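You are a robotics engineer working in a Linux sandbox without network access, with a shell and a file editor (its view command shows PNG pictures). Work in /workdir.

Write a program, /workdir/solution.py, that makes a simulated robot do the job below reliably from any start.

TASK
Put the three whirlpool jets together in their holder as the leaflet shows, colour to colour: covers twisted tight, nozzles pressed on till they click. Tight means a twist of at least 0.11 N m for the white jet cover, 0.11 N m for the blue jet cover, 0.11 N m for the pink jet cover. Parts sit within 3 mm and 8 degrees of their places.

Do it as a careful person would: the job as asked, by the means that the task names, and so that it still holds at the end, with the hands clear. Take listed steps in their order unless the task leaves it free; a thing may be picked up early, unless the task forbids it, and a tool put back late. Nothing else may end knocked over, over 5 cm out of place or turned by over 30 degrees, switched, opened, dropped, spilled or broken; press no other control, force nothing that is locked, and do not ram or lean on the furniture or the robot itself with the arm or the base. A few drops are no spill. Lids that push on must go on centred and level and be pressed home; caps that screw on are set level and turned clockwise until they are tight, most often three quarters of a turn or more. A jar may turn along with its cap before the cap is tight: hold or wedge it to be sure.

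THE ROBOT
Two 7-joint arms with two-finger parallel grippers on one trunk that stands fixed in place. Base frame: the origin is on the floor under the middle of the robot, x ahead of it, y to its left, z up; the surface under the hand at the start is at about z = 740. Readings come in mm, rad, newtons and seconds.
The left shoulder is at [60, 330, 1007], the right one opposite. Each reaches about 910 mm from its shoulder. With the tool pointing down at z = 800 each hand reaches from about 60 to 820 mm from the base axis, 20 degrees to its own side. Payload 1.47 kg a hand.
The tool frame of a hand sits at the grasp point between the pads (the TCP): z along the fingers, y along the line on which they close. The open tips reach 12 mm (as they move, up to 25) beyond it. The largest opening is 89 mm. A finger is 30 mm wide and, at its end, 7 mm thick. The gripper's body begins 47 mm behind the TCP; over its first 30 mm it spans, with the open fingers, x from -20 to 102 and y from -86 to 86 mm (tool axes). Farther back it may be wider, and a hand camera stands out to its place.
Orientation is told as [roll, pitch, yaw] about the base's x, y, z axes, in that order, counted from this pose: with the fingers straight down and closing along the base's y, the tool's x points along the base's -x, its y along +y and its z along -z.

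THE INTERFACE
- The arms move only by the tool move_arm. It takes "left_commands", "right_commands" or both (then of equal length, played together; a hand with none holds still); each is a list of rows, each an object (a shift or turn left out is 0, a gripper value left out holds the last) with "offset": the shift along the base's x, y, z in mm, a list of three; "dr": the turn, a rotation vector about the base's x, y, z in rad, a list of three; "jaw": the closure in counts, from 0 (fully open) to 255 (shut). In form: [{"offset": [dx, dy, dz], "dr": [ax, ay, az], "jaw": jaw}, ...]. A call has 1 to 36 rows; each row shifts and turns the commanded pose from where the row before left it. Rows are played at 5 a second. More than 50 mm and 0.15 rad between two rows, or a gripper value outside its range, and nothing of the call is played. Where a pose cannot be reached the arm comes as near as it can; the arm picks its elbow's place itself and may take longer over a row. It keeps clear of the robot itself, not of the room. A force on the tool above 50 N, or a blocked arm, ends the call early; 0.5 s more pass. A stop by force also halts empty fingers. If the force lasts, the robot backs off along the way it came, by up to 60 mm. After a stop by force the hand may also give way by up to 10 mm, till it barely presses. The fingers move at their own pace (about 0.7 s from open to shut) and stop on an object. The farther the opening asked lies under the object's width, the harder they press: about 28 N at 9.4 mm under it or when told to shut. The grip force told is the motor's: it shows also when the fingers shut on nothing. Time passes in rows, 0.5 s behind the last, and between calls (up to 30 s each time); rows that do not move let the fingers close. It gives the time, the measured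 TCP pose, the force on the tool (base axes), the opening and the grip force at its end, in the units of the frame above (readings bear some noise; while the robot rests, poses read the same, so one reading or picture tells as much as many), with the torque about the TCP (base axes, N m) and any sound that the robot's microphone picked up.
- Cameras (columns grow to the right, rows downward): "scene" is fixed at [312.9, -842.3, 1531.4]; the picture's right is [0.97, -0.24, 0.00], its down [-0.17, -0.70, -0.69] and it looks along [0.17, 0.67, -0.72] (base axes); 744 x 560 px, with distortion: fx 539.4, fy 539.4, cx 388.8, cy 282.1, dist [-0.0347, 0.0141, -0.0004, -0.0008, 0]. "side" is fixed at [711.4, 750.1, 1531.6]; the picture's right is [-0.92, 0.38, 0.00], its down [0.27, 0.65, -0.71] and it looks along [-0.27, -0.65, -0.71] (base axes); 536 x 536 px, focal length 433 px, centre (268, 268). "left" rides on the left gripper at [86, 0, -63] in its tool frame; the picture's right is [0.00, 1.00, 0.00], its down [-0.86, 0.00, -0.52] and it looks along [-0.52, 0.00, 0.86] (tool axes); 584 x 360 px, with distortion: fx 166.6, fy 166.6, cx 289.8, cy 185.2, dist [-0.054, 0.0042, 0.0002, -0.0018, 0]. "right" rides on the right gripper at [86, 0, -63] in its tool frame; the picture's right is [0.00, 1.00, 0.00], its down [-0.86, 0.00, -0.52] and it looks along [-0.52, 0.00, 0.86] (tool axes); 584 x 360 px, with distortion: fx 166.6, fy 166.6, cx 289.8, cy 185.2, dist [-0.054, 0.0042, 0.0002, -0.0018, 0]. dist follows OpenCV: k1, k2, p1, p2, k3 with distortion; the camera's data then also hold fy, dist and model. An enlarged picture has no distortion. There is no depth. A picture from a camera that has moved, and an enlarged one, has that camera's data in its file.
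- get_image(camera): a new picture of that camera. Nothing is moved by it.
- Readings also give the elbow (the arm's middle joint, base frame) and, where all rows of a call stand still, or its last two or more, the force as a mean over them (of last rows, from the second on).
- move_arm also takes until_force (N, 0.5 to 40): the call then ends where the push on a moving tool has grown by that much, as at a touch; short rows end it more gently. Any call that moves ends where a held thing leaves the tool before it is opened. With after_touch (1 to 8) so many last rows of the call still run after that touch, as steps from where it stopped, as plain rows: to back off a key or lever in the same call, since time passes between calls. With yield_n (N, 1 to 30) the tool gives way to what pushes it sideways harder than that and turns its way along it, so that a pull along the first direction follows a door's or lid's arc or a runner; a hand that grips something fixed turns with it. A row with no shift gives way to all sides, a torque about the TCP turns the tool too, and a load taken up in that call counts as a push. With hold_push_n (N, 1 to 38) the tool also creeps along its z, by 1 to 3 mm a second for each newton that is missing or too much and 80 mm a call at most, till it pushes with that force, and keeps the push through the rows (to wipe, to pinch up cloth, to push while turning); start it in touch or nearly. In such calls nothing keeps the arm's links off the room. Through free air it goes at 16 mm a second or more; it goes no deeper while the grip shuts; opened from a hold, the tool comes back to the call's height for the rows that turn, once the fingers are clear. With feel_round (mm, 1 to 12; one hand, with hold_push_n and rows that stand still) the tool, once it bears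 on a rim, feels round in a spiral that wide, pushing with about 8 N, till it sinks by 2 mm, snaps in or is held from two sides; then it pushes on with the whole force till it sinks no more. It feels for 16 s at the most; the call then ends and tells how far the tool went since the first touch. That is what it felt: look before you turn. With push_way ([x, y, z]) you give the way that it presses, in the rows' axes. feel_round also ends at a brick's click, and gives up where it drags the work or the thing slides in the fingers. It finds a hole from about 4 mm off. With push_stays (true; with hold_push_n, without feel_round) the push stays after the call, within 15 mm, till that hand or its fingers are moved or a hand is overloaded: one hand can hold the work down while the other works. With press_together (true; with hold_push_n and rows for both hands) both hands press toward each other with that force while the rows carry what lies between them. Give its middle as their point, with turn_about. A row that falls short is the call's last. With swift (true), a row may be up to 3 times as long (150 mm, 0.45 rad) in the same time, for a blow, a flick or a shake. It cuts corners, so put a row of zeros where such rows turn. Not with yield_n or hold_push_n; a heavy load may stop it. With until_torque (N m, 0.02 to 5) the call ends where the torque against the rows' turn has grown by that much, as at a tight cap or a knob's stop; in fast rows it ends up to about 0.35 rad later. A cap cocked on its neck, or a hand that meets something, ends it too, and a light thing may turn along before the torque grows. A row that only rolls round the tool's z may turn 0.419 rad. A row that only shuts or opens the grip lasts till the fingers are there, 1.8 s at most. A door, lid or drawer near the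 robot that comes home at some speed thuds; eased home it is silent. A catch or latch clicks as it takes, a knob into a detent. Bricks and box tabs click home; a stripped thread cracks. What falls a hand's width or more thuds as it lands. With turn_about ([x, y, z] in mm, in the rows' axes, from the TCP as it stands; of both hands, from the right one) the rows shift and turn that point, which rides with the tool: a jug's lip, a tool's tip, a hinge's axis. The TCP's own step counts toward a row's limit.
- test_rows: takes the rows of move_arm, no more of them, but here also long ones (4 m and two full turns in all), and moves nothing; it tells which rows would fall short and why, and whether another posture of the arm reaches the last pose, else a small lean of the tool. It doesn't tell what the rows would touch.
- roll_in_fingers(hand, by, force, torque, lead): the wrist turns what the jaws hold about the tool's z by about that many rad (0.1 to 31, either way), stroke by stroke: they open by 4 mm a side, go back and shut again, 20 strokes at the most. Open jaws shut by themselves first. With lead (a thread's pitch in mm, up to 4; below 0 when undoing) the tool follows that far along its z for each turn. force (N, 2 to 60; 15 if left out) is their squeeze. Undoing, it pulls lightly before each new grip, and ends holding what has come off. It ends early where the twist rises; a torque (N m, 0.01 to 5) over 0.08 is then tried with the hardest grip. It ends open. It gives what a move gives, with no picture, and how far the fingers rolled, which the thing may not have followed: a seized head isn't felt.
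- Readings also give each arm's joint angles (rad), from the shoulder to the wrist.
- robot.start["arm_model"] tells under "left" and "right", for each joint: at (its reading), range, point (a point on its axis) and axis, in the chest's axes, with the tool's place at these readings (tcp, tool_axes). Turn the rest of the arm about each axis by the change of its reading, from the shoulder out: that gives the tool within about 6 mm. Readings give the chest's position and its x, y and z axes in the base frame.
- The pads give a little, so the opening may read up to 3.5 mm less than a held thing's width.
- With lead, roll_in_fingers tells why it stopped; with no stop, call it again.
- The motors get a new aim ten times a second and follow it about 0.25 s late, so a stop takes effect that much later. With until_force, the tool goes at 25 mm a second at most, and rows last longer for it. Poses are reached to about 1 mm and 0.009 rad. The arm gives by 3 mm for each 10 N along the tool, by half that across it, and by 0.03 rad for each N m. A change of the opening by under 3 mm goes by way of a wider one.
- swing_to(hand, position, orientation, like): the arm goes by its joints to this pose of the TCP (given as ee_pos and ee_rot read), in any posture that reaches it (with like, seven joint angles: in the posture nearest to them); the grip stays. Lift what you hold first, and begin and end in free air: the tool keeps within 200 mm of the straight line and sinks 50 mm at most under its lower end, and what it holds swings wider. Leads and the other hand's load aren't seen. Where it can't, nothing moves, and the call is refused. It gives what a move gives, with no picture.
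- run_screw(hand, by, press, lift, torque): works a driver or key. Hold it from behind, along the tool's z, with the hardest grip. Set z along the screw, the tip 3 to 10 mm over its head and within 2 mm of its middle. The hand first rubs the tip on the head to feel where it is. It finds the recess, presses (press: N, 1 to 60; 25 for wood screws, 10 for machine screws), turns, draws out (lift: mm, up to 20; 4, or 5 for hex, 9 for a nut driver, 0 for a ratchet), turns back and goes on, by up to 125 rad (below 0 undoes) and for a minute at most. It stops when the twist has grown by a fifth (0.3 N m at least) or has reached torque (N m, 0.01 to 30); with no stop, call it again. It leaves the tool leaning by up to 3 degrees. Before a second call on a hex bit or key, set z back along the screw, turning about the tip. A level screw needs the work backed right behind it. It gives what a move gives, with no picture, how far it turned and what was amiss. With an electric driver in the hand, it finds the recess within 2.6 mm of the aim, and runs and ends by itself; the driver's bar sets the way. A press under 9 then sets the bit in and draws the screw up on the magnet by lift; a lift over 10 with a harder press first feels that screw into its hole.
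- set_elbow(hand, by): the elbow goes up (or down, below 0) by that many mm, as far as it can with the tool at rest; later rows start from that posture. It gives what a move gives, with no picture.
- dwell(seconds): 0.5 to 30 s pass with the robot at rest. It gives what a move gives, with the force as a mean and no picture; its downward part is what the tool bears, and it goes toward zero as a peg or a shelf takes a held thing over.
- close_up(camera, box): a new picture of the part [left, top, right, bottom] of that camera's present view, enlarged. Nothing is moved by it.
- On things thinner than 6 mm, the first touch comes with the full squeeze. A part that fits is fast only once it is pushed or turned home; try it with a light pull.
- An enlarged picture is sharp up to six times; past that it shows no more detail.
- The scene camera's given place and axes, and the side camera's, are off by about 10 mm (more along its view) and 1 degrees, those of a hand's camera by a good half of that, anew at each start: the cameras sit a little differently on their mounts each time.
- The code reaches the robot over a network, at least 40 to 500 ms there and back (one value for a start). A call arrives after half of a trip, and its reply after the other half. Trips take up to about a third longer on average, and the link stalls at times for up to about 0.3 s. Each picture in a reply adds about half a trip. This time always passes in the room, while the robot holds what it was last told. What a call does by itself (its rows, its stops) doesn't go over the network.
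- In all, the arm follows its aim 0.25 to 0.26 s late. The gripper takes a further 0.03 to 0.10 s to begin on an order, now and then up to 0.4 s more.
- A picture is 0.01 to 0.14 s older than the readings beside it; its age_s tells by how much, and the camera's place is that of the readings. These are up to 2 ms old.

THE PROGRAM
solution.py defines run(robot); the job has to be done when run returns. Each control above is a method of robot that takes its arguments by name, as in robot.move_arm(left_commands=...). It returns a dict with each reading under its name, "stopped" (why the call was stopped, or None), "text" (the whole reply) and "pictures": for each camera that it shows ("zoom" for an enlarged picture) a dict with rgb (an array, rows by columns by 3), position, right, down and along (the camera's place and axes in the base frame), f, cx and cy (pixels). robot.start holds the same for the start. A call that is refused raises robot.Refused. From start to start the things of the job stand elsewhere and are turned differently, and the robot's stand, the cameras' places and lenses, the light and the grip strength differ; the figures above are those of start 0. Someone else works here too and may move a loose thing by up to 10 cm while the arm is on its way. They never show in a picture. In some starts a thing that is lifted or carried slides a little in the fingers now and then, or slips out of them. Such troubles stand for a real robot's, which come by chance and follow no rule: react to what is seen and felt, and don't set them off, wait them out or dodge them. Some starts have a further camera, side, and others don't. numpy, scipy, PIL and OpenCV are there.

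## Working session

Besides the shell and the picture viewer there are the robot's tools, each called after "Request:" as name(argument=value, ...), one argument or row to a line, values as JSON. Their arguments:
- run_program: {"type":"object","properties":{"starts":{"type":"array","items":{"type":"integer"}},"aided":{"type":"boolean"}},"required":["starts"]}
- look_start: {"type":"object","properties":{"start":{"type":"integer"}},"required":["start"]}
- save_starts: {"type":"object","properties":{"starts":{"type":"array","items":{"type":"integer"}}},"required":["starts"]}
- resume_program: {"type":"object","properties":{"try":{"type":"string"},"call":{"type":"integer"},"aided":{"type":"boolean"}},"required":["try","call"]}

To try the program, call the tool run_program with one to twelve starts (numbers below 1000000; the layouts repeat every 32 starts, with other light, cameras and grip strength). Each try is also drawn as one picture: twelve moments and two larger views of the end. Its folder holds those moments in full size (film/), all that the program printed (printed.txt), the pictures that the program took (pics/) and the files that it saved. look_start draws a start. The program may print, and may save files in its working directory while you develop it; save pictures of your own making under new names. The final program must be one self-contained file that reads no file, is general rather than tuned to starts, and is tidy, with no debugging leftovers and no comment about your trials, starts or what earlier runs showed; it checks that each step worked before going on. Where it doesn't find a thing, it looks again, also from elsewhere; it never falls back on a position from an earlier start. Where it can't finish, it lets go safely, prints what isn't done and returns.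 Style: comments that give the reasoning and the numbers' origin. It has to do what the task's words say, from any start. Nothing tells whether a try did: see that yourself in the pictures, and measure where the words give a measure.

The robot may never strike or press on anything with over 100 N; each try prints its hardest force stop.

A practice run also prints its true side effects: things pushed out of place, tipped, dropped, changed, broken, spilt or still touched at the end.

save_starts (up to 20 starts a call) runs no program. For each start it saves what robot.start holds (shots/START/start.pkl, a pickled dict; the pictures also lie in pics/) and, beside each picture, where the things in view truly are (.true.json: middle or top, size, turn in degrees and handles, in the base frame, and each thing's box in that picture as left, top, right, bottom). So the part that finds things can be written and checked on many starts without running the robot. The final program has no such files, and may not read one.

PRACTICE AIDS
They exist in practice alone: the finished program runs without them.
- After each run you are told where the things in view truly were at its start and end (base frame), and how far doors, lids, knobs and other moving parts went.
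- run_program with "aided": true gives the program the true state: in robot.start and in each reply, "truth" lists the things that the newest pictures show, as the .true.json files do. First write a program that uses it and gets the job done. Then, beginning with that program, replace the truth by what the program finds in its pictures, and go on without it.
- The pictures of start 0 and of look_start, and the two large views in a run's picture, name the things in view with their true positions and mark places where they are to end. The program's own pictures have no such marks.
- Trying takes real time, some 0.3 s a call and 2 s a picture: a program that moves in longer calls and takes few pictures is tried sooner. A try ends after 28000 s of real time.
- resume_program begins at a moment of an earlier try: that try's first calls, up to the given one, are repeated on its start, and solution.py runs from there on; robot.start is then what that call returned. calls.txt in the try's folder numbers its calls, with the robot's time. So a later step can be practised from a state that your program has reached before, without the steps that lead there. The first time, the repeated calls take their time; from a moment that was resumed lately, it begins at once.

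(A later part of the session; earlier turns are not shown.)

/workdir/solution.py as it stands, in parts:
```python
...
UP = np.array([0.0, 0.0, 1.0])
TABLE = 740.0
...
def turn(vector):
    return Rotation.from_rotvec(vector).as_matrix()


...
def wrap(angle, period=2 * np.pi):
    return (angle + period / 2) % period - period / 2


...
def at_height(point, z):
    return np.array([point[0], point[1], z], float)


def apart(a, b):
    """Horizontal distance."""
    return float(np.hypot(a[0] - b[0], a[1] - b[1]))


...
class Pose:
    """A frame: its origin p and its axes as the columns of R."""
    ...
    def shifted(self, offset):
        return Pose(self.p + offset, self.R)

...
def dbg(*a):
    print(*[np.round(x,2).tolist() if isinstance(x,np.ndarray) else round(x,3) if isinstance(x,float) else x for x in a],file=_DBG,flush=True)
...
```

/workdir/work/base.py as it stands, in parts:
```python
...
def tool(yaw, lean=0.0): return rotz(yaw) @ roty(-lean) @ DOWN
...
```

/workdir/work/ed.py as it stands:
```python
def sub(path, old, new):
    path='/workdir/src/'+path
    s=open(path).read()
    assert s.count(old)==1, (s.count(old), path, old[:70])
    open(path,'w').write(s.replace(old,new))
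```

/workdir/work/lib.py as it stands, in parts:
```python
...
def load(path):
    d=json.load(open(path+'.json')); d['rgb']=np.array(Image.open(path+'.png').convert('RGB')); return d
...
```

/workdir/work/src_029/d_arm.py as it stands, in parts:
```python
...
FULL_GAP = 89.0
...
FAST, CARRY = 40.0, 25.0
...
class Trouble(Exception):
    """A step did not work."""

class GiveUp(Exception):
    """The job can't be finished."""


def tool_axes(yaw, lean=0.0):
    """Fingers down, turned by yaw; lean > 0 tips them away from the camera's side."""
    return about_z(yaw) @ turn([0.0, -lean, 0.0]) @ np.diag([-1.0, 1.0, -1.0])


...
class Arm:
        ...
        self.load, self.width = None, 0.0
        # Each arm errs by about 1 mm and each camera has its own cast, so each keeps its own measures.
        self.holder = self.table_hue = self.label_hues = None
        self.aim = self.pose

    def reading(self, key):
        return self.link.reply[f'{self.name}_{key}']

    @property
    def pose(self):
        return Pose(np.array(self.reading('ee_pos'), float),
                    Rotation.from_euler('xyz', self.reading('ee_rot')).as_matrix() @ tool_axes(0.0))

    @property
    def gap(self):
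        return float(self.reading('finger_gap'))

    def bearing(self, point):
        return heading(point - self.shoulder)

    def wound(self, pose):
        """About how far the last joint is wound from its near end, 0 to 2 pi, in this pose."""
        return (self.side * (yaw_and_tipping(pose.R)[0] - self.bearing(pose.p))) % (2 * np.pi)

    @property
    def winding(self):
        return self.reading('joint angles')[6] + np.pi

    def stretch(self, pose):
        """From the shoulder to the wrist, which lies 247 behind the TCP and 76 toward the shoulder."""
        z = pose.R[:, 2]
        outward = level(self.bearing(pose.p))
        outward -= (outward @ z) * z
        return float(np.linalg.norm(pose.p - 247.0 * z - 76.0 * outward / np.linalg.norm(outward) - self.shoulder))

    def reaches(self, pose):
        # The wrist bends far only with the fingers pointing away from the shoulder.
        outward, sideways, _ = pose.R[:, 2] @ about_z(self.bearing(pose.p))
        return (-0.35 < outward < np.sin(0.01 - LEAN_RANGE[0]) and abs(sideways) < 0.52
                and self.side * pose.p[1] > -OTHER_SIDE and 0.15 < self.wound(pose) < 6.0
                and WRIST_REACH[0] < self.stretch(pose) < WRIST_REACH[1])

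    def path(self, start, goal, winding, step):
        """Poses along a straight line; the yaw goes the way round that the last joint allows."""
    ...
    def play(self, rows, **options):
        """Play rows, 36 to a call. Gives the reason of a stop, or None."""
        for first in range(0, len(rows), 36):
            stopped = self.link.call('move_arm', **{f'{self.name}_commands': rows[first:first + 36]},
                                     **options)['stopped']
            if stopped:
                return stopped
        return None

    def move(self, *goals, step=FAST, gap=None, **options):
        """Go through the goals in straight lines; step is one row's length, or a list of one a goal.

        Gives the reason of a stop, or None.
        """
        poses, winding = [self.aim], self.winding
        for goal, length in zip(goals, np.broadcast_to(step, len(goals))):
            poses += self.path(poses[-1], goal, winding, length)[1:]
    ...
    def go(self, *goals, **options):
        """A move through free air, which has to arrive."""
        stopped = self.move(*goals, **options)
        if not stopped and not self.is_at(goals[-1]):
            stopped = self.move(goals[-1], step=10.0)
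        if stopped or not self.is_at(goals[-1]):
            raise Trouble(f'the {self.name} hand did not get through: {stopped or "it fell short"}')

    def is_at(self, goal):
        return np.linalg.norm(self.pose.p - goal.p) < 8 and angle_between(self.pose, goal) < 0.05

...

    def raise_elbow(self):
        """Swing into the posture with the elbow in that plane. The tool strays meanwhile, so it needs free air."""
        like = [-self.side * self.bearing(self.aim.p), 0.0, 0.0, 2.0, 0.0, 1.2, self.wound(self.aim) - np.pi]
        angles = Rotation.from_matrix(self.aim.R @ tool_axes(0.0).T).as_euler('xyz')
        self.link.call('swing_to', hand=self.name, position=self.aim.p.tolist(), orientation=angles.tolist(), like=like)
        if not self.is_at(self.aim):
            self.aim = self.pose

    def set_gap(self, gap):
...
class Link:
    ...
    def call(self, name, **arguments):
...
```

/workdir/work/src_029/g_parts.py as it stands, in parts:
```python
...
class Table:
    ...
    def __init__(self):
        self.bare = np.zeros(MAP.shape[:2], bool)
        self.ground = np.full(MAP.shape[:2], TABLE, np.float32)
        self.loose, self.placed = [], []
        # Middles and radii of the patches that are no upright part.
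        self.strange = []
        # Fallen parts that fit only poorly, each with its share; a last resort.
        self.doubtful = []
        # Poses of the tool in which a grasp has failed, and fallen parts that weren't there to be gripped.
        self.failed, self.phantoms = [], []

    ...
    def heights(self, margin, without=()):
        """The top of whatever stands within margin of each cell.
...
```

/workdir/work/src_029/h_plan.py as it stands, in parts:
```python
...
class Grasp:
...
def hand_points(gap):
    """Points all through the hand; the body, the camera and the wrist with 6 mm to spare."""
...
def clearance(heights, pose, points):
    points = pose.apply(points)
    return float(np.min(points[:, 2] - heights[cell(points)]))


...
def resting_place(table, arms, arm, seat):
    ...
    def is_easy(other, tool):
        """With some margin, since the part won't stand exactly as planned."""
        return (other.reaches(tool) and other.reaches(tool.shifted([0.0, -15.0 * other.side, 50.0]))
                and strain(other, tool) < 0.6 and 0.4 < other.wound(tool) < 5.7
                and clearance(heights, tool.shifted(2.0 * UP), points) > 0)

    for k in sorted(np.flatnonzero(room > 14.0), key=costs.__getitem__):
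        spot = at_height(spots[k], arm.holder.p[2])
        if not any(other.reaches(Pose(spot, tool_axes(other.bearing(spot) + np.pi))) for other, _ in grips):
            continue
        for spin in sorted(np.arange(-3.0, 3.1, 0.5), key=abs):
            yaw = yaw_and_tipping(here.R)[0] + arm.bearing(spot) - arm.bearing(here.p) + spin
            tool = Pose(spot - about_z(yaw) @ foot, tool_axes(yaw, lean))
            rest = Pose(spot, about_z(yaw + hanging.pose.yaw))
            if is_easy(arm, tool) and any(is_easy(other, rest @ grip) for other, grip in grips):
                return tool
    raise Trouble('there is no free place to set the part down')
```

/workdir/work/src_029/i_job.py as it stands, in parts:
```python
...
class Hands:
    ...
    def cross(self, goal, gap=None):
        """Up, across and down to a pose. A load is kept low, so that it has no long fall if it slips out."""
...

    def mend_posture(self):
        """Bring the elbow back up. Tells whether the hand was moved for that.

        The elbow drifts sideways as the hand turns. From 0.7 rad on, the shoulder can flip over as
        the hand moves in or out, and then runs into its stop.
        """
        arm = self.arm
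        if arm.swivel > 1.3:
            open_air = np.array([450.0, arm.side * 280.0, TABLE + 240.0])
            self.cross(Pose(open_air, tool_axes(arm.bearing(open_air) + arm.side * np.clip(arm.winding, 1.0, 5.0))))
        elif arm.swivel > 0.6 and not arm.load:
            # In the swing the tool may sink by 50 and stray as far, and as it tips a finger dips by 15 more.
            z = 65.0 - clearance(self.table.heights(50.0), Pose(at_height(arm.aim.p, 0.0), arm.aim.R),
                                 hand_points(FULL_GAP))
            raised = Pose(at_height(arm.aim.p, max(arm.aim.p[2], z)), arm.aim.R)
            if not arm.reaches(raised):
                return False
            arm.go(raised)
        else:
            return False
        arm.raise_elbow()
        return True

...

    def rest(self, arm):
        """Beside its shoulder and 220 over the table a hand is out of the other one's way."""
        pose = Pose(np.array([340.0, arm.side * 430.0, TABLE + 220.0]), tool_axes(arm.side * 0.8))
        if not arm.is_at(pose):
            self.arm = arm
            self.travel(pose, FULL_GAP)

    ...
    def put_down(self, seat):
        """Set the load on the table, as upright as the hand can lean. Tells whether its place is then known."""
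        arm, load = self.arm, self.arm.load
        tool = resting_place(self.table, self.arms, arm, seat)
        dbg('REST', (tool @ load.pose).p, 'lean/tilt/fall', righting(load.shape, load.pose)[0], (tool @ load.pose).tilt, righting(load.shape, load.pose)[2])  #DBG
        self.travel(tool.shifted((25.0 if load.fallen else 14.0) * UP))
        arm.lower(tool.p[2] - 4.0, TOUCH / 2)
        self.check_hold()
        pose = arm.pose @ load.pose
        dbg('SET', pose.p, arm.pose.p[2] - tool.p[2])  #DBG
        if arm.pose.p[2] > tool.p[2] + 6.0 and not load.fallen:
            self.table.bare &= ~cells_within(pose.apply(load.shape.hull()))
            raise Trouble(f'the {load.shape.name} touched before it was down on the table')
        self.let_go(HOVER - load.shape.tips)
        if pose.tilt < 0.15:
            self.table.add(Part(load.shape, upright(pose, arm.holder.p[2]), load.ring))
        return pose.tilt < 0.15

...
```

```bash
cd /workdir; cat > work/t46.py <<'E'
import sys; sys.path.insert(0,'/workdir/work')
from lib import *
def show(run,a,b,h):
    s,log=pickle.load(open('/workdir/runs/%s/log.pkl'%run,'rb'))
    for i in range(a-1,b):
        l=log[i]
        if h+'_commands' in l[1] or l[0]=='swing_to': print(i+1,np.round(l[2][h+'_ee_pos']).tolist(),np.round(l[2][h+'_ee_rot'],2).tolist(),np.round(l[2][h+'_joint angles'],2).tolist(),np.round(l[2][h+'_elbow']).tolist())
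    return s
s=show('029_start98',368,384,'right'); print(s['arm_model']['right']['range'])
print(); show('029_start106',750,766,'right')
print(); show('029_start106',1100,1122,'left')
# statistics: how often is j5 large or j6 small, and with what lean?
import collections
for f in sorted(glob.glob('/workdir/runs/02[0-9]*/log.pkl')):
    s,log=pickle.load(open(f,'rb')); n=0; bad=[]
    for i,l in enumerate(log):
        for h in('left','right'):
            if h+'_commands' in l[1]:
                j=l[2][h+'_joint angles']
                if abs(j[4])>1.3 or j[5]<0.15: bad.append((i+1,round(l[2][h+'_ee_rot'][1],2),round(j[2],1),round(j[4],1),round(j[5],2)))
    if bad: print(f.split('/')[-2],len(bad),bad[::max(1,len(bad)//5)][:6])
E
python3 work/t46.py
```

```text
368 [735.0, -452.0, 856.0] [0.0, 0.0, -0.53] [-0.18, 0.89, -0.01, 1.03, 0.01, 1.22, -2.8] [315.0, -377.0, 1151.0]
371 [703.0, -399.0, 809.0] [-0.0, 0.8, -2.9] [-0.58, 0.69, 0.6, 1.78, 1.92, -0.03, -2.41] [263.0, -428.0, 1205.0]
372 [703.0, -399.0, 809.0] [-0.0, 0.8, -2.9] [-0.58, 0.69, 0.6, 1.78, 1.92, -0.03, -2.41] [263.0, -428.0, 1205.0]
373 [703.0, -398.0, 777.0] [-0.0, 0.8, -2.9] [-0.47, 0.73, 0.44, 1.75, 2.07, 0.05, -2.53] [276.0, -414.0, 1193.0]
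374 [704.0, -400.0, 768.0] [-0.0, 0.8, -2.9] [-0.45, 0.74, 0.42, 1.74, 2.09, 0.07, -2.55] [280.0, -414.0, 1190.0]
375 [704.0, -400.0, 769.0] [-0.0, 0.8, -2.9] [-0.45, 0.74, 0.42, 1.74, 2.09, 0.07, -2.55] [280.0, -414.0, 1190.0]
376 [703.0, -400.0, 777.0] [-0.0, 0.8, -2.9] [-0.46, 0.73, 0.44, 1.76, 2.06, 0.06, -2.52] [274.0, -413.0, 1195.0]
377 [703.0, -399.0, 797.0] [-0.0, 0.8, -2.9] [-0.52, 0.7, 0.52, 1.78, 1.97, 0.01, -2.44] [268.0, -419.0, 1202.0]
378 [661.0, -305.0, 794.0] [0.0, 0.16, -2.75] [-0.33, 1.39, 1.32, 0.84, 1.85, -1.35, -3.05] [351.0, -378.0, 1048.0]
379 [646.0, -305.0, 807.0] [0.02, 0.15, -2.64] [-0.42, 1.53, 1.68, 1.01, 1.51, -1.54, -3.06] [347.0, -400.0, 1025.0]
380 [644.0, -305.0, 809.0] [0.02, 0.15, -2.62] [-0.43, 1.5, 1.63, 1.03, 1.57, -1.52, -3.06] [348.0, -402.0, 1030.0]
381 [644.0, -305.0, 808.0] [0.02, 0.15, -2.62] [-0.43, 1.5, 1.63, 1.03, 1.57, -1.52, -3.06] [348.0, -402.0, 1030.0]
382 [644.0, -306.0, 823.0] [0.02, 0.15, -2.62] [-0.42, 1.51, 1.7, 1.02, 1.52, -1.56, -3.07] [348.0, -401.0, 1029.0]
383 [642.0, -306.0, 825.0] [0.02, 0.15, -2.61] [-0.44, 1.51, 1.7, 1.04, 1.53, -1.57, -3.07] [347.0, -406.0, 1033.0]
384 [640.0, -307.0, 826.0] [0.02, 0.15, -2.6] [-0.45, 1.51, 1.7, 1.06, 1.53, -1.57, -3.06] [345.0, -414.0, 1036.0]
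[[-3.05433, 3.05433], [-2.02458, 2.05949], [-3.05433, 3.05433], [-0.05236, 3.15905], [-3.05433, 3.05433], [-1.65806, 3.10669], [-3.05433, 3.05433]]

750 [395.0, -294.0, 776.0] [-0.0, -0.0, 1.78] [0.21, -0.02, -0.11, 2.73, 0.0, 0.43, 1.47] [104.0, -329.0, 1300.0]
751 [394.0, -295.0, 776.0] [0.0, 0.0, 1.78] [0.21, -0.02, -0.11, 2.73, -0.01, 0.44, 1.48] [104.0, -329.0, 1300.0]
752 [394.0, -296.0, 767.0] [0.0, 0.0, 1.78] [0.21, 0.01, -0.1, 2.73, -0.0, 0.4, 1.48] [115.0, -326.0, 1298.0]
753 [394.0, -296.0, 767.0] [0.0, 0.0, 1.78] [0.21, 0.01, -0.1, 2.73, -0.0, 0.4, 1.48] [115.0, -324.0, 1300.0]
754 [394.0, -296.0, 776.0] [0.0, 0.0, 1.78] [0.21, -0.02, -0.11, 2.73, -0.01, 0.44, 1.48] [104.0, -327.0, 1299.0]
755 [394.0, -295.0, 780.0] [0.0, 0.0, 1.78] [0.21, -0.04, -0.1, 2.73, -0.02, 0.45, 1.48] [101.0, -327.0, 1304.0]
756 [394.0, -310.0, 793.0] [0.0, 0.9, -2.53] [0.64, -0.15, -0.88, 2.92, 2.08, 0.62, -2.87] [74.0, -369.0, 1306.0]
757 [393.0, -310.0, 768.0] [0.0, 0.9, -2.53] [0.65, 0.05, -0.88, 2.91, 2.15, 0.81, -2.9] [123.0, -331.0, 1298.0]
758 [393.0, -310.0, 767.0] [0.0, 0.9, -2.53] [0.65, 0.05, -0.88, 2.91, 2.15, 0.81, -2.9] [123.0, -331.0, 1298.0]
759 [393.0, -309.0, 806.0] [0.0, 0.9, -2.53] [0.61, -0.25, -0.84, 2.93, 2.05, 0.53, -2.83] [53.0, -384.0, 1298.0]
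760 [394.0, -309.0, 831.0] [0.0, 0.9, -2.53] [0.59, -0.42, -0.79, 2.94, 1.96, 0.37, -2.73] [9.0, -408.0, 1288.0]
761 [394.0, -309.0, 831.0] [0.0, 0.9, -2.53] [0.59, -0.42, -0.79, 2.94, 1.96, 0.37, -2.73] [9.0, -410.0, 1289.0]
762 [394.0, -310.0, 877.0] [0.0, 0.9, -2.53] [0.62, -0.74, -0.73, 3.01, 1.56, 0.1, -2.28] [-58.0, -457.0, 1255.0]
763 [394.0, -308.0, 929.0] [0.0, 0.0, -0.29] [0.16, -0.42, -0.09, 2.56, -0.04, 1.0, -2.76] [-10.0, -344.0, 1300.0]

1101 [209.0, 343.0, 812.0] [0.0, -0.34, -2.7] [-0.42, -0.64, 0.27, 3.04, 0.26, 1.08, 0.05] [-59.0, 264.0, 1273.0]
1102 [209.0, 343.0, 812.0] [0.0, -0.34, -2.7] [-0.42, -0.64, 0.27, 3.04, 0.26, 1.08, 0.05] [-59.0, 264.0, 1273.0]
1103 [208.0, 343.0, 782.0] [0.0, -0.34, -2.7] [-0.42, -0.5, 0.29, 3.07, 0.28, 0.91, 0.04] [-20.0, 279.0, 1287.0]
1104 [209.0, 342.0, 780.0] [-0.0, -0.33, -2.7] [-0.41, -0.49, 0.3, 3.07, 0.29, 0.89, 0.05] [-21.0, 279.0, 1287.0]
1105 [208.0, 342.0, 771.0] [-0.0, -0.33, -2.7] [-0.41, -0.45, 0.3, 3.08, 0.3, 0.83, 0.05] [-10.0, 284.0, 1292.0]
1106 [208.0, 342.0, 771.0] [-0.0, -0.33, -2.7] [-0.41, -0.45, 0.3, 3.08, 0.3, 0.83, 0.05] [-10.0, 284.0, 1292.0]
1107 [208.0, 343.0, 780.0] [-0.0, -0.33, -2.7] [-0.41, -0.5, 0.29, 3.08, 0.29, 0.89, 0.05] [-23.0, 278.0, 1289.0]
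1108 [210.0, 342.0, 786.0] [-0.0, -0.33, -2.7] [-0.41, -0.52, 0.29, 3.07, 0.28, 0.92, 0.05] [-31.0, 272.0, 1283.0]
1109 [250.0, 277.0, 788.0] [0.17, -0.0, -2.9] [0.82, -1.29, -1.35, 3.16, -1.26, 1.14, 1.04] [-93.0, 568.0, 1098.0]
1110 [250.0, 277.0, 788.0] [0.17, -0.0, -2.9] [0.82, -1.29, -1.35, 3.15, -1.26, 1.14, 1.04] [-93.0, 568.0, 1098.0]
1111 [250.0, 277.0, 788.0] [0.17, -0.0, -2.9] [0.82, -1.29, -1.35, 3.15, -1.26, 1.14, 1.04] [-93.0, 568.0, 1098.0]
1112 [252.0, 277.0, 833.0] [0.17, -0.0, -2.9] [0.84, -1.44, -1.09, 3.11, -0.99, 1.31, 1.03] [-100.0, 576.0, 1068.0]
1113 [282.0, 232.0, 823.0] [0.18, 0.25, -2.98] [1.16, -1.75, -1.37, 3.16, -1.57, 1.51, 1.31] [-7.0, 616.0, 964.0]
1114 [288.0, 224.0, 821.0] [0.18, 0.29, -2.99] [1.19, -1.54, -1.32, 3.16, -1.57, 1.31, 1.37] [-4.0, 621.0, 1030.0]
1115 [288.0, 224.0, 821.0] [0.18, 0.29, -2.99] [1.19, -1.54, -1.32, 3.16, -1.57, 1.31, 1.37] [-1.0, 620.0, 1027.0]
1116 [287.0, 224.0, 867.0] [0.18, 0.29, -2.99] [1.26, -1.63, -1.03, 3.1, -1.28, 1.41, 1.36] [12.0, 625.0, 1016.0]
1117 [384.0, 66.0, 794.0] [0.0, 0.9, 3.05] [2.5, -0.98, -1.69, 2.76, -2.25, 1.47, 2.24] [289.0, 435.0, 1163.0]
1118 [449.0, 279.0, 981.0] [0.0, 0.0, -1.41] [1.79, -1.2, -1.09, 2.18, -0.99, 1.72, 2.7] [162.0, 576.0, 1132.0]
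1119 [450.0, 280.0, 980.0] [0.0, -0.0, -1.42] [-0.09, -0.27, 0.2, 2.28, 0.06, 1.13, 1.8] [33.0, 317.0, 1302.0]
1120 [385.0, 67.0, 792.0] [0.0, 0.9, 3.05] [-0.79, -1.06, 1.84, 2.84, -0.29, -0.45, 1.64] [-89.0, 107.0, 1137.0]
1121 [386.0, 66.0, 767.0] [0.0, 0.9, 3.05] [-0.85, -1.14, 1.94, 2.81, -0.24, -0.5, 1.68] [-84.0, 92.0, 1110.0]
1122 [386.0, 66.0, 767.0] [0.0, 0.9, 3.05] [-0.85, -1.14, 1.94, 2.81, -0.24, -0.5, 1.68] [-84.0, 92.0, 1110.0]
020_start64 2 [(12, 0.5, -0.5, 0.6, 0.09), (67, 0.5, -0.1, 0.3, 0.02)]
020_start66 8 [(54, 0.5, -0.7, 0.8, 0.13), (56, 0.5, -0.7, 0.8, 0.13), (71, 0.5, -0.3, 0.1, 0.13), (512, 0.55, 0.8, 0.9, -0.27), (513, 0.55, 0.8, 0.9, -0.33), (514, 0.55, 0.8, 0.9, -0.34)]
020_start73 3 [(12, 0.5, -0.5, 0.5, 0.07), (24, 0.5, -1.8, 0.6, 0.14), (69, 0.5, -0.2, 0.4, 0.05)]
020_start77 20 [(55, 0.5, -0.3, 0.4, 0.07), (118, 0.45, 0.4, 0.5, -0.19), (771, 0.9, 0.7, -0.4, -0.63), (1022, 0.91, 0.3, 0.2, -0.96), (1059, 0.55, 0.2, 0.2, 0.06)]
021_start64 10 [(12, 0.5, -0.5, 0.6, 0.09), (298, 0.65, 0.1, 1.4, 0.3), (300, 0.65, 0.1, 1.4, 0.29), (877, 0.9, -0.0, 0.7, -0.57), (879, 0.89, -0.0, 0.7, -0.59)]
021_start66 8 [(57, 0.5, -0.7, 0.8, 0.14), (59, 0.5, -0.7, 0.8, 0.14), (74, 0.5, -0.3, 0.1, 0.13), (420, 0.55, 0.4, 2.0, -0.1), (421, 0.55, 0.2, 2.1, -0.05), (422, 0.55, 0.2, 2.1, -0.05)]
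021_start73 4 [(12, 0.5, -0.5, 0.6, 0.07), (61, 0.5, -0.2, 0.3, 0.04), (73, 0.5, -0.7, 0.1, 0.12), (75, 0.5, -0.7, 0.1, 0.12)]
022_start65 10 [(12, 0.5, -0.3, 0.4, 0.14), (52, 0.5, -0.7, 0.8, 0.13), (153, 0.45, -0.1, 0.8, 0.07), (155, 0.45, -0.2, 0.7, 0.14), (243, 0.55, 0.1, 0.7, 0.07)]
022_start67 7 [(12, 0.5, -0.5, 0.5, 0.04), (61, 0.5, -0.2, 0.3, 0.05), (534, 0.9, 1.1, 0.5, -0.07), (535, 0.9, 1.0, 0.5, -0.1), (536, 0.9, 1.0, 0.5, -0.1), (537, 0.9, 1.1, 0.5, -0.05)]
022_start68 2 [(12, 0.5, -1.4, 1.3, 0.39), (59, 0.5, -0.2, 0.3, 0.05)]
022_start69 5 [(57, 0.5, -0.3, 0.5, 0.14), (315, 0.45, 0.1, 0.7, -0.07), (316, 0.45, 0.2, 0.7, -0.11), (317, 0.45, 0.2, 0.7, -0.11), (318, 0.45, 0.0, 0.6, -0.02)]
022_start70 2 [(13, 0.5, -0.6, 0.3, 0.02), (59, 0.5, -0.1, 0.3, 0.07)]
022_start71 2 [(13, 0.5, -0.2, 0.4, 0.12), (58, 0.5, -0.2, 0.1, 0.01)]
022_start72 2 [(12, 0.5, -0.6, 0.2, 0.02), (52, 0.5, -0.2, 0.4, 0.07)]
022_start74 3 [(12, 0.5, -0.2, 0.4, 0.1), (49, 0.5, -0.8, -0.1, 0.01), (51, 0.5, -0.8, -0.1, 0.01)]
022_start75 2 [(12, 0.5, -0.5, 0.6, 0.1), (57, 0.5, -0.1, 0.2, 0.02)]
022_start76 6 [(12, 0.5, -0.2, 0.3, 0.04), (55, 0.5, -0.6, 0.6, 0.06), (517, 0.55, 0.1, -0.1, -0.0), (518, 0.55, 0.1, -0.1, -0.02), (519, 0.55, 0.1, -0.1, -0.02), (520, 0.55, 0.2, -0.1, 0.05)]
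024_start78 1 [(55, 0.5, -0.2, 0.3, 0.07)]
024_start79 3 [(13, 0.5, -0.7, -0.1, 0.0), (15, 0.5, -0.7, -0.1, 0.01), (57, 0.5, -0.1, 0.3, 0.1)]
025_start33 1 [(34, 0.5, -0.5, 0.6, 0.09)]
025_start40 2 [(16, 0.5, -1.6, 0.5, 0.03), (33, 0.5, -0.2, 0.4, 0.08)]
025_start69 1 [(34, 0.5, -0.3, 0.5, 0.13)]
025_start71 2 [(17, 0.5, -0.2, 0.4, 0.11), (35, 0.5, -0.2, 0.2, 0.0)]
025_start79 4 [(17, 0.5, -0.6, -0.1, 0.01), (19, 0.5, -0.7, -0.1, 0.01), (38, 0.5, -0.1, 0.0, 0.1), (56, 0.5, -0.1, 0.3, 0.11)]
026_start111 1 [(20, 0.5, -1.7, 0.0, 0.01)]
026_start79 3 [(23, 0.5, -0.7, -0.1, 0.0), (26, 0.5, -0.7, -0.1, 0.0), (47, 0.5, -0.1, 0.3, 0.11)]
027_start103 1 [(101, 0.5, -0.5, 0.0, 0.02)]
027_start96 7 [(20, 0.5, -0.5, 0.6, 0.09), (97, 0.5, -0.1, 0.2, 0.02), (276, 0.65, 0.7, 0.6, -0.2), (277, 0.65, 0.7, 0.5, -0.25), (278, 0.65, 0.7, 0.5, -0.25), (279, 0.65, 0.7, 0.6, -0.15)]
028_start100 2 [(20, 0.5, -2.2, -0.7, 0.1), (92, 0.5, -0.3, 0.3, 0.06)]
028_start101 5 [(101, 0.5, -0.1, 0.3, 0.11), (377, 0.45, 0.2, 0.5, -0.06), (378, 0.45, 0.2, 0.5, -0.11), (379, 0.45, 0.2, 0.5, -0.11), (380, 0.45, 0.1, 0.5, -0.03)]
028_start102 3 [(20, 0.5, -0.6, 0.2, 0.02), (23, 0.5, -0.6, 0.2, 0.02), (111, 0.5, -0.6, 0.7, 0.12)]
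028_start104 2 [(22, 0.5, -2.0, 0.5, 0.03), (90, 0.5, -0.1, 0.3, 0.07)]
028_start105 3 [(22, 0.5, -0.5, 0.5, 0.05), (102, 0.5, -0.6, 0.6, 0.07), (105, 0.5, -0.6, 0.6, 0.07)]
028_start97 6 [(93, 0.5, -0.8, 0.9, 0.15), (96, 0.5, -0.8, 0.9, 0.15), (299, 0.55, 0.1, 0.7, 0.08), (300, 0.55, 0.1, 0.7, 0.05), (301, 0.55, 0.1, 0.7, 0.05), (302, 0.55, 0.1, 0.6, 0.14)]
028_start98 7 [(10, -0.0, -1.6, -1.3, 1.62), (11, -0.0, -1.6, -1.3, 1.62), (118, 0.5, -0.3, 0.4, 0.08), (462, 0.55, 0.0, 0.6, 0.08), (463, 0.55, 0.0, 0.6, 0.05), (464, 0.55, 0.0, 0.6, 0.05)]
028_start99 3 [(23, 0.5, -0.7, 0.6, 0.08), (26, 0.5, -0.7, 0.6, 0.08), (104, 0.5, -0.1, 0.3, 0.04)]
029_start106 44 [(106, 0.5, -0.3, 0.1, 0.01), (684, 0.9, -0.3, 0.1, -0.62), (762, 0.9, -0.7, 1.6, 0.1), (866, 0.01, -0.6, -2.8, -1.0), (1114, 0.29, -1.3, -1.6, 1.31), (1177, 0.9, -0.6, -0.3, -0.79)]
029_start107 10 [(23, 0.5, -0.0, 0.2, 0.06), (613, 0.9, -0.0, 2.6, 0.49), (615, 0.9, -0.0, 2.6, 0.55), (681, 0.9, -0.1, 0.1, -1.21), (683, 0.9, -0.1, 0.1, -1.3)]
029_start108 21 [(23, 0.5, -0.5, 0.5, 0.05), (367, 0.9, -1.1, -0.3, -0.23), (917, 0.9, 0.7, -0.0, -0.57), (948, 0.9, 1.1, 0.4, -0.28), (952, 0.9, 1.2, 0.5, -0.11), (995, 0.55, -0.1, 0.8, 0.13)]
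029_start98 68 [(23, 0.5, -0.2, 0.4, 0.12), (382, 0.15, 1.7, 1.5, -1.56), (395, 0.15, 1.8, 1.6, -1.66), (408, 0.15, 1.7, 1.7, -1.65), (421, 0.16, 1.8, 1.8, -1.65), (434, 0.16, 1.5, 1.7, -1.3)]
```

```bash
cd /workdir/work; python3 - <<'E'
from ed import sub
sub('d_arm.py','''class GiveUp(Exception):''','''class FellShort(Trouble):
    """An arm's joints did not let it follow."""


class GiveUp(Exception):''')
sub('d_arm.py','''    def winding(self):
        return self.reading('joint angles')[6] + np.pi
''','''    def winding(self):
        """How far it is wound now. Where the wrist is nearly straight, the forearm may have taken over its turn."""
        joint, wound = self.reading('joint angles')[6] + np.pi, self.wound(self.pose)
        return joint if abs(wrap(joint - wound)) < 1.5 else wound
''')
sub('d_arm.py','''        if stopped or not self.is_at(goals[-1]):
            raise Trouble(f'the {self.name} hand did not get through: {stopped or "it fell short"}')
''','''        if stopped:
            raise Trouble(f'the {self.name} hand did not get through: {stopped}')
        if not self.is_at(goals[-1]):
            raise FellShort(f'the {self.name} hand fell short')

    def shift(self, offset):
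        """Move the hand without any turn, as far as the arm follows."""
        count = int(np.linalg.norm(offset) / CARRY) + 1
        self.play([{'offset': (offset / count).tolist()}] * count)
        self.aim = self.pose
''')
sub('d_arm.py','''    def raise_elbow(self):
        """Swing into the posture with the elbow in that plane. The tool strays meanwhile, so it needs free air."""
        like = [-self.side * self.bearing(self.aim.p), 0.0, 0.0, 2.0, 0.0, 1.2, self.wound(self.aim) - np.pi]
        angles = Rotation.from_matrix(self.aim.R @ tool_axes(0.0).T).as_euler('xyz')
        self.link.call('swing_to', hand=self.name, position=self.aim.p.tolist(), orientation=angles.tolist(), like=like)
        if not self.is_at(self.aim):
            self.aim = self.pose
''','''    @property
    def is_flipped(self):
        """The fifth joint rolls the forearm. Past a quarter turn, the wrist bends the other way than usual."""
        return abs(self.reading('joint angles')[4]) > 1.4

    def swing(self, goal):
        """Go by the joints to a pose in the usual posture. Tells whether a way was found.

        The tool strays meanwhile, so it needs free air.
        """
        like = [-self.side * self.bearing(goal.p), 0.0, 0.0, 2.0, 0.0, 1.2, self.wound(goal) - np.pi]
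        angles = Rotation.from_matrix(goal.R @ tool_axes(0.0).T).as_euler('xyz')
        try:
            self.link.call('swing_to', hand=self.name, position=goal.p.tolist(), orientation=angles.tolist(), like=like)
        except Trouble:
            return False
        self.aim = goal if self.is_at(goal) else self.pose
        return True
''')
s=open('../src/i_job.py').read()
a=s.index("    def mend_posture(self):"); b=s.index("    def rest(self, arm):")
s=s[:a]+'''    def untangle(self):
        """Take the hand into the open air over the table's near side, and the arm into its usual posture."""
        arm = self.arm
        open_air = np.array([450.0, arm.side * 280.0, TABLE + 240.0])
        # Even with a joint at its end, each call gains some 15.
        for _ in range(12):
            if arm.pose.p[2] < open_air[2] - 20.0:
                arm.shift((open_air[2] - arm.pose.p[2]) * UP)
        if arm.pose.p[2] < TABLE + 130.0:
            raise Trouble(f'the {arm.name} hand cannot rise')
        winding = np.clip(arm.winding, 1.0, 5.0)
        arm.shift(open_air - arm.pose.p)
        dbg('UNTANGLE', arm.reading('joint angles'))  #DBG
        for wound in (winding, 1.0, 3.0, 5.0):
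            if arm.swing(Pose(open_air, tool_axes(arm.bearing(open_air) + arm.side * wound))):
                return
        raise Trouble(f'the {arm.name} arm finds no way back to its usual posture')

    def mend_posture(self, has_arrived=False):
        """Bring the elbow back up, or the wrist back round. Tells whether the hand was moved for that.

        The elbow drifts sideways as the hand turns. From 0.7 rad on, the shoulder can flip over as
        the hand moves in or out, and then runs into its stop. The wrist can flip as the hand leans
        far, which does no harm till it leaves that place.
        """
        arm = self.arm
        stays_leaning = has_arrived and arm.aim.tilt < np.pi - 0.4
        if arm.swivel > 1.3 or (arm.is_flipped and not stays_leaning):
            self.untangle()
            return True
        if arm.swivel < 0.6 or arm.load:
            return False
        # In the swing the tool may sink by 50 and stray as far, and as it tips a finger dips by 15 more.
        z = 65.0 - clearance(self.table.heights(50.0), Pose(at_height(arm.aim.p, 0.0), arm.aim.R),
                             hand_points(FULL_GAP))
        raised = Pose(at_height(arm.aim.p, max(arm.aim.p[2], z)), arm.aim.R)
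        if not arm.reaches(raised):
            return False
        arm.go(raised)
        arm.swing(raised)
        return True

    def travel(self, goal, gap=None):
        try:
            self.mend_posture()
            self.cross(goal, gap)
            if self.mend_posture(has_arrived=True):
                self.cross(goal)
        except FellShort:
            self.untangle()
            self.cross(goal, gap)

'''+s[b:]
open('../src/i_job.py','w').write(s)
sub('j_job.py',"arm.raise_elbow()","arm.swing(arm.aim)")
sub('i_job.py','''        self.travel(tool.shifted((25.0 if load.fallen else 14.0) * UP))
''','''        try:
            self.travel(tool.shifted((25.0 if load.fallen else 14.0) * UP))
        except FellShort:
            self.table.failed.append(tool)
            raise
''')
sub('h_plan.py','''            if is_easy(arm, tool) and any(is_easy(other, rest @ grip) for other, grip in grips):
''','''            if (is_easy(arm, tool) and not any(apart(tool.p, other.p) < 40 for other in table.failed)
                    and any(is_easy(other, rest @ grip) for other, grip in grips)):
''')
sub('g_parts.py',"# Poses of the tool in which a grasp has failed, and fallen parts","# Poses of the tool in which a step has failed, and fallen parts")
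E
grep -n "raise_elbow" ../src/*.py *.py | head; bash build.sh; python3 lint.py; awk 'length>120' ../solution.py; cat mkres.py | head -40
```

```text
_all.py:688:    def raise_elbow(self):
_all.py:1569:        arm.raise_elbow()
_all.py:1827:                    arm.raise_elbow()
_old.py:688:    def raise_elbow(self):
_old.py:1553:        arm.raise_elbow()
2229 solution.py
unused def run
# mkres.py run call main.py : dev build that resumes from a checkpoint
import sys,pickle,base64,zlib,glob,subprocess
run,call,main=sys.argv[1:4]; d='/workdir/runs/'+run+'/'
cps=sorted(int(f.split('cp_')[1][:-4]) for f in glob.glob(d+'cp_*.pkl'))
cp=pickle.load(open(d+'cp_%s.pkl'%call,'rb')); s,log=pickle.load(open(d+'log.pkl','rb'))
cp['model']=s['arm_model']; cp['start']={k:v for k,v in s.items() if k!='truth'}
import json,numpy as np
cp['pics']={h:json.load(open(d+'pics/000_%s.json'%h)) for h in('left','right')}
cp['last']={k:v for k,v in [l[2] for l in log[:int(call)] if 'left_ee_pos' in l[2]][-1].items() if k!='truth'}
open('/workdir/work/_res.py','w').write('''
import base64,zlib
_CP=_pk.loads(zlib.decompress(base64.b64decode(%r)))
def _restore(robot):
    cp=_CP; st=dict(cp['start']); st['pictures']={h:dict(p,rgb=np.zeros((360,584,3),np.uint8)) for h,p in cp['pics'].items()}
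    class Rb:
        start=st
        def __getattr__(s,k): return getattr(robot,k)
    job=Job(Rb()); job.link.reply=cp['last']
    for a,c in zip(job.arms,cp['arms']): a.mount,a.holder,a.table_hue,a.label_hues,a.aim=c[0],Pose(c[1],c[2]),c[3],c[4],Pose(c[5],c[6])
    T=job.table; T.bare=np.unpackbits(cp['bare'])[:T.bare.size].reshape(T.bare.shape).astype(bool); T.map_ground(job.arms[1].holder)
    mk=lambda n,p,R,ring:Part([s for s in SHAPES if s.name==n][0],Pose(p,R),ring)
    T.loose=[mk(*x) for x in cp['loose']]; T.placed=[mk(*x) for x in cp['placed']]
    job.seats=job.seats[cp['done']:]; job.arm=[a for a in job.arms if a.name==cp['arm']][0]
    return job,Rb()
'''%base64.b64encode(zlib.compress(pickle.dumps(cp)))+open('/workdir/work/'+main).read())
subprocess.run(['bash','/workdir/work/build.sh','_res.py'])
```

```bash
cd /workdir && ls src work && wc -l src/* && ls runs | tail -20
```

```text
src:
a_head.py
b_shapes.py
c_view.py
d_arm.py
e_calib.py
f_table.py
g_parts.py
g_parts_fallen.py
h_plan.py
i_job.py
j_job.py

work:
_all.py
_old.py
_res.py
ana.py
b.png
base.py
build.sh
cal1.py
calL.npy
calR.npy
dbg.py
dots.pkl
drops.py
ed.py
fallen.pkl
lg.sh
lib.py
lint.py
lugs.pkl
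m0.png
m1.py
m10.py
m11.py
m12.png
m12.py
m13.py
m14.py
m2.py
m3.py
m4.png
m4.py
m5.py
m6.py
m7.py
m8.png
m8.py
m9.py
meas.py
meas2.py
meas3.py
meas4.py
mkres.py
mont.py
nog.pkl
pc.py
src_014
src_017
src_018
src_020
src_022
src_028
src_029
t1.py
t10.py
t11.py
t12.py
t13.py
t14.py
t15.py
t16.py
t17.py
t18.py
t19.py
t2.py
t20.py
t21.py
t22.py
t23.py
t24.py
t25.py
t26.py
t27.py
t28.py
t29.py
t3.py
t30.py
t31.py
t32.py
t33.py
t34.py
t35.py
t36.py
t37.py
t38.py
t39.py
t4.py
t40.py
t41.py
t42.py
t43.py
t44.py
t45.out
t45.py
t46.py
t5.py
t6.py
t7.py
t8.py
t9.py
    97 src/a_head.py
   208 src/b_shapes.py
   202 src/c_view.py
   271 src/d_arm.py
    78 src/e_calib.py
    62 src/f_table.py
   224 src/g_parts.py
    88 src/g_parts_fallen.py
   295 src/h_plan.py
   318 src/i_job.py
   411 src/j_job.py
  2254 total
025_start40
025_start69
025_start71
025_start79
026_start111
026_start79
027_start103
027_start96
028_start100
028_start101
028_start102
028_start104
028_start105
028_start97
028_start98
028_start99
029_start106
029_start107
029_start108
029_start98
```

```bash
cd /workdir && diff -ru work/src_029 src | head -300
```

```text
diff -ru work/src_029/d_arm.py src/d_arm.py
--- work/src_029/d_arm.py	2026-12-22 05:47:15.173497838 +0000
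+++ src/d_arm.py	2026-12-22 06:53:21.741206598 +0000
@@ -19,6 +19,10 @@
     """A step did not work."""
 
 
+class FellShort(Trouble):
+    """An arm's joints did not let it follow."""
+
+
 class GiveUp(Exception):
     """The job can't be finished."""
 
@@ -89,7 +93,9 @@
 
     @property
     def winding(self):
-        return self.reading('joint angles')[6] + np.pi
+        """How far it is wound now. Where the wrist is nearly straight, the forearm may have taken over its turn."""
+        joint, wound = self.reading('joint angles')[6] + np.pi, self.wound(self.pose)
+        return joint if abs(wrap(joint - wound)) < 1.5 else wound
 
     def stretch(self, pose):
         """From the shoulder to the wrist, which lies 247 behind the TCP and 76 toward the shoulder."""
@@ -149,8 +155,16 @@
         stopped = self.move(*goals, **options)
         if not stopped and not self.is_at(goals[-1]):
             stopped = self.move(goals[-1], step=10.0)
-        if stopped or not self.is_at(goals[-1]):
-            raise Trouble(f'the {self.name} hand did not get through: {stopped or "it fell short"}')
+        if stopped:
+            raise Trouble(f'the {self.name} hand did not get through: {stopped}')
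+        if not self.is_at(goals[-1]):
+            raise FellShort(f'the {self.name} hand fell short')
+
+    def shift(self, offset):
+        """Move the hand without any turn, as far as the arm follows."""
+        count = int(np.linalg.norm(offset) / CARRY) + 1
+        self.play([{'offset': (offset / count).tolist()}] * count)
+        self.aim = self.pose
 
     def is_at(self, goal):
         return np.linalg.norm(self.pose.p - goal.p) < 8 and angle_between(self.pose, goal) < 0.05
@@ -178,13 +192,24 @@
         """The third joint reads zero when the elbow is in the upright plane through shoulder and wrist."""
         return abs(self.reading('joint angles')[2])
 
-    def raise_elbow(self):
-        """Swing into the posture with the elbow in that plane. The tool strays meanwhile, so it needs free air."""
-        like = [-self.side * self.bearing(self.aim.p), 0.0, 0.0, 2.0, 0.0, 1.2, self.wound(self.aim) - np.pi]
-        angles = Rotation.from_matrix(self.aim.R @ tool_axes(0.0).T).as_euler('xyz')
-        self.link.call('swing_to', hand=self.name, position=self.aim.p.tolist(), orientation=angles.tolist(), like=like)
-        if not self.is_at(self.aim):
-            self.aim = self.pose
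+    @property
+    def is_flipped(self):
+        """The fifth joint rolls the forearm. Past a quarter turn, the wrist bends the other way than usual."""
+        return abs(self.reading('joint angles')[4]) > 1.4
+
+    def swing(self, goal):
+        """Go by the joints to a pose in the usual posture. Tells whether a way was found.
+
+        The tool strays meanwhile, so it needs free air.
+        """
+        like = [-self.side * self.bearing(goal.p), 0.0, 0.0, 2.0, 0.0, 1.2, self.wound(goal) - np.pi]
+        angles = Rotation.from_matrix(goal.R @ tool_axes(0.0).T).as_euler('xyz')
+        try:
+            self.link.call('swing_to', hand=self.name, position=goal.p.tolist(), orientation=angles.tolist(), like=like)
+        except Trouble:
+            return False
+        self.aim = goal if self.is_at(goal) else self.pose
+        return True
 
     def set_gap(self, gap):
         self.play([{'jaw': jaw_counts(gap)}])
diff -ru work/src_029/g_parts.py src/g_parts.py
--- work/src_029/g_parts.py	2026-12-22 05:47:15.177559591 +0000
+++ src/g_parts.py	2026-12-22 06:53:21.744597664 +0000
@@ -126,7 +126,7 @@
         self.strange = []
         # Fallen parts that fit only poorly, each with its share; a last resort.
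         self.doubtful = []
-        # Poses of the tool in which a grasp has failed, and fallen parts that weren't there to be gripped.
+        # Poses of the tool in which a step has failed, and fallen parts that weren't there to be gripped.
         self.failed, self.phantoms = [], []
 
     def scan(self, arm):
diff -ru work/src_029/h_plan.py src/h_plan.py
--- work/src_029/h_plan.py	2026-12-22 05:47:15.177537408 +0000
+++ src/h_plan.py	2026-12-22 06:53:21.743540371 +0000
@@ -287,7 +287,8 @@
             yaw = yaw_and_tipping(here.R)[0] + arm.bearing(spot) - arm.bearing(here.p) + spin
             tool = Pose(spot - about_z(yaw) @ foot, tool_axes(yaw, lean))
             rest = Pose(spot, about_z(yaw + hanging.pose.yaw))
-            if is_easy(arm, tool) and any(is_easy(other, rest @ grip) for other, grip in grips):
+            if (is_easy(arm, tool) and not any(apart(tool.p, other.p) < 40 for other in table.failed)
+                    and any(is_easy(other, rest @ grip) for other, grip in grips)):
                 return tool
     raise Trouble('there is no free place to set the part down')
 
diff -ru work/src_029/i_job.py src/i_job.py
--- work/src_029/i_job.py	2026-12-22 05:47:15.176369337 +0000
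+++ src/i_job.py	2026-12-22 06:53:21.743099631 +0000
@@ -47,34 +47,57 @@
         arm.go(over, goal, step=(pace, pace / 2), gap=gap)
         self.check_hold()
 
-    def mend_posture(self):
-        """Bring the elbow back up. Tells whether the hand was moved for that.
+    def untangle(self):
+        """Take the hand into the open air over the table's near side, and the arm into its usual posture."""
+        arm = self.arm
+        open_air = np.array([450.0, arm.side * 280.0, TABLE + 240.0])
+        # Even with a joint at its end, each call gains some 15.
+        for _ in range(12):
+            if arm.pose.p[2] < open_air[2] - 20.0:
+                arm.shift((open_air[2] - arm.pose.p[2]) * UP)
+        if arm.pose.p[2] < TABLE + 130.0:
+            raise Trouble(f'the {arm.name} hand cannot rise')
+        winding = np.clip(arm.winding, 1.0, 5.0)
+        arm.shift(open_air - arm.pose.p)
+        dbg('UNTANGLE', arm.reading('joint angles'))  #DBG
+        for wound in (winding, 1.0, 3.0, 5.0):
+            if arm.swing(Pose(open_air, tool_axes(arm.bearing(open_air) + arm.side * wound))):
+                return
+        raise Trouble(f'the {arm.name} arm finds no way back to its usual posture')
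+
+    def mend_posture(self, has_arrived=False):
+        """Bring the elbow back up, or the wrist back round. Tells whether the hand was moved for that.
 
         The elbow drifts sideways as the hand turns. From 0.7 rad on, the shoulder can flip over as
-        the hand moves in or out, and then runs into its stop.
+        the hand moves in or out, and then runs into its stop. The wrist can flip as the hand leans
+        far, which does no harm till it leaves that place.
         """
         arm = self.arm
-        if arm.swivel > 1.3:
-            open_air = np.array([450.0, arm.side * 280.0, TABLE + 240.0])
-            self.cross(Pose(open_air, tool_axes(arm.bearing(open_air) + arm.side * np.clip(arm.winding, 1.0, 5.0))))
-        elif arm.swivel > 0.6 and not arm.load:
-            # In the swing the tool may sink by 50 and stray as far, and as it tips a finger dips by 15 more.
-            z = 65.0 - clearance(self.table.heights(50.0), Pose(at_height(arm.aim.p, 0.0), arm.aim.R),
-                                 hand_points(FULL_GAP))
-            raised = Pose(at_height(arm.aim.p, max(arm.aim.p[2], z)), arm.aim.R)
-            if not arm.reaches(raised):
-                return False
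-            arm.go(raised)
-        else:
+        stays_leaning = has_arrived and arm.aim.tilt < np.pi - 0.4
+        if arm.swivel > 1.3 or (arm.is_flipped and not stays_leaning):
+            self.untangle()
+            return True
+        if arm.swivel < 0.6 or arm.load:
+            return False
+        # In the swing the tool may sink by 50 and stray as far, and as it tips a finger dips by 15 more.
+        z = 65.0 - clearance(self.table.heights(50.0), Pose(at_height(arm.aim.p, 0.0), arm.aim.R),
+                             hand_points(FULL_GAP))
+        raised = Pose(at_height(arm.aim.p, max(arm.aim.p[2], z)), arm.aim.R)
+        if not arm.reaches(raised):
             return False
-        arm.raise_elbow()
+        arm.go(raised)
+        arm.swing(raised)
         return True
 
     def travel(self, goal, gap=None):
-        self.mend_posture()
-        self.cross(goal, gap)
-        if self.mend_posture():
-            self.cross(goal)
+        try:
+            self.mend_posture()
+            self.cross(goal, gap)
+            if self.mend_posture(has_arrived=True):
+                self.cross(goal)
+        except FellShort:
+            self.untangle()
+            self.cross(goal, gap)
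 
     def rest(self, arm):
         """Beside its shoulder and 220 over the table a hand is out of the other one's way."""
@@ -256,7 +279,11 @@
         arm, load = self.arm, self.arm.load
         tool = resting_place(self.table, self.arms, arm, seat)
         dbg('REST', (tool @ load.pose).p, 'lean/tilt/fall', righting(load.shape, load.pose)[0], (tool @ load.pose).tilt, righting(load.shape, load.pose)[2])  #DBG
-        self.travel(tool.shifted((25.0 if load.fallen else 14.0) * UP))
+        try:
+            self.travel(tool.shifted((25.0 if load.fallen else 14.0) * UP))
+        except FellShort:
+            self.table.failed.append(tool)
+            raise
         arm.lower(tool.p[2] - 4.0, TOUCH / 2)
         self.check_hold()
         pose = arm.pose @ load.pose
diff -ru work/src_029/j_job.py src/j_job.py
--- work/src_029/j_job.py	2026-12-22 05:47:15.177501308 +0000
+++ src/j_job.py	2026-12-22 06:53:21.742661827 +0000
@@ -34,7 +34,7 @@
                     guess, _ = find_holder(arm.look())
                 else:
                     # The arm may start with its elbow far out. Up here there is free air to swing it in.
-                    arm.raise_elbow()
+                    arm.swing(arm.aim)
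                 arm.mount, arm.holder = calibrate(guess, calibration_views(arm, guess, offset))
                 return arm.holder
             except Trouble as trouble:
```

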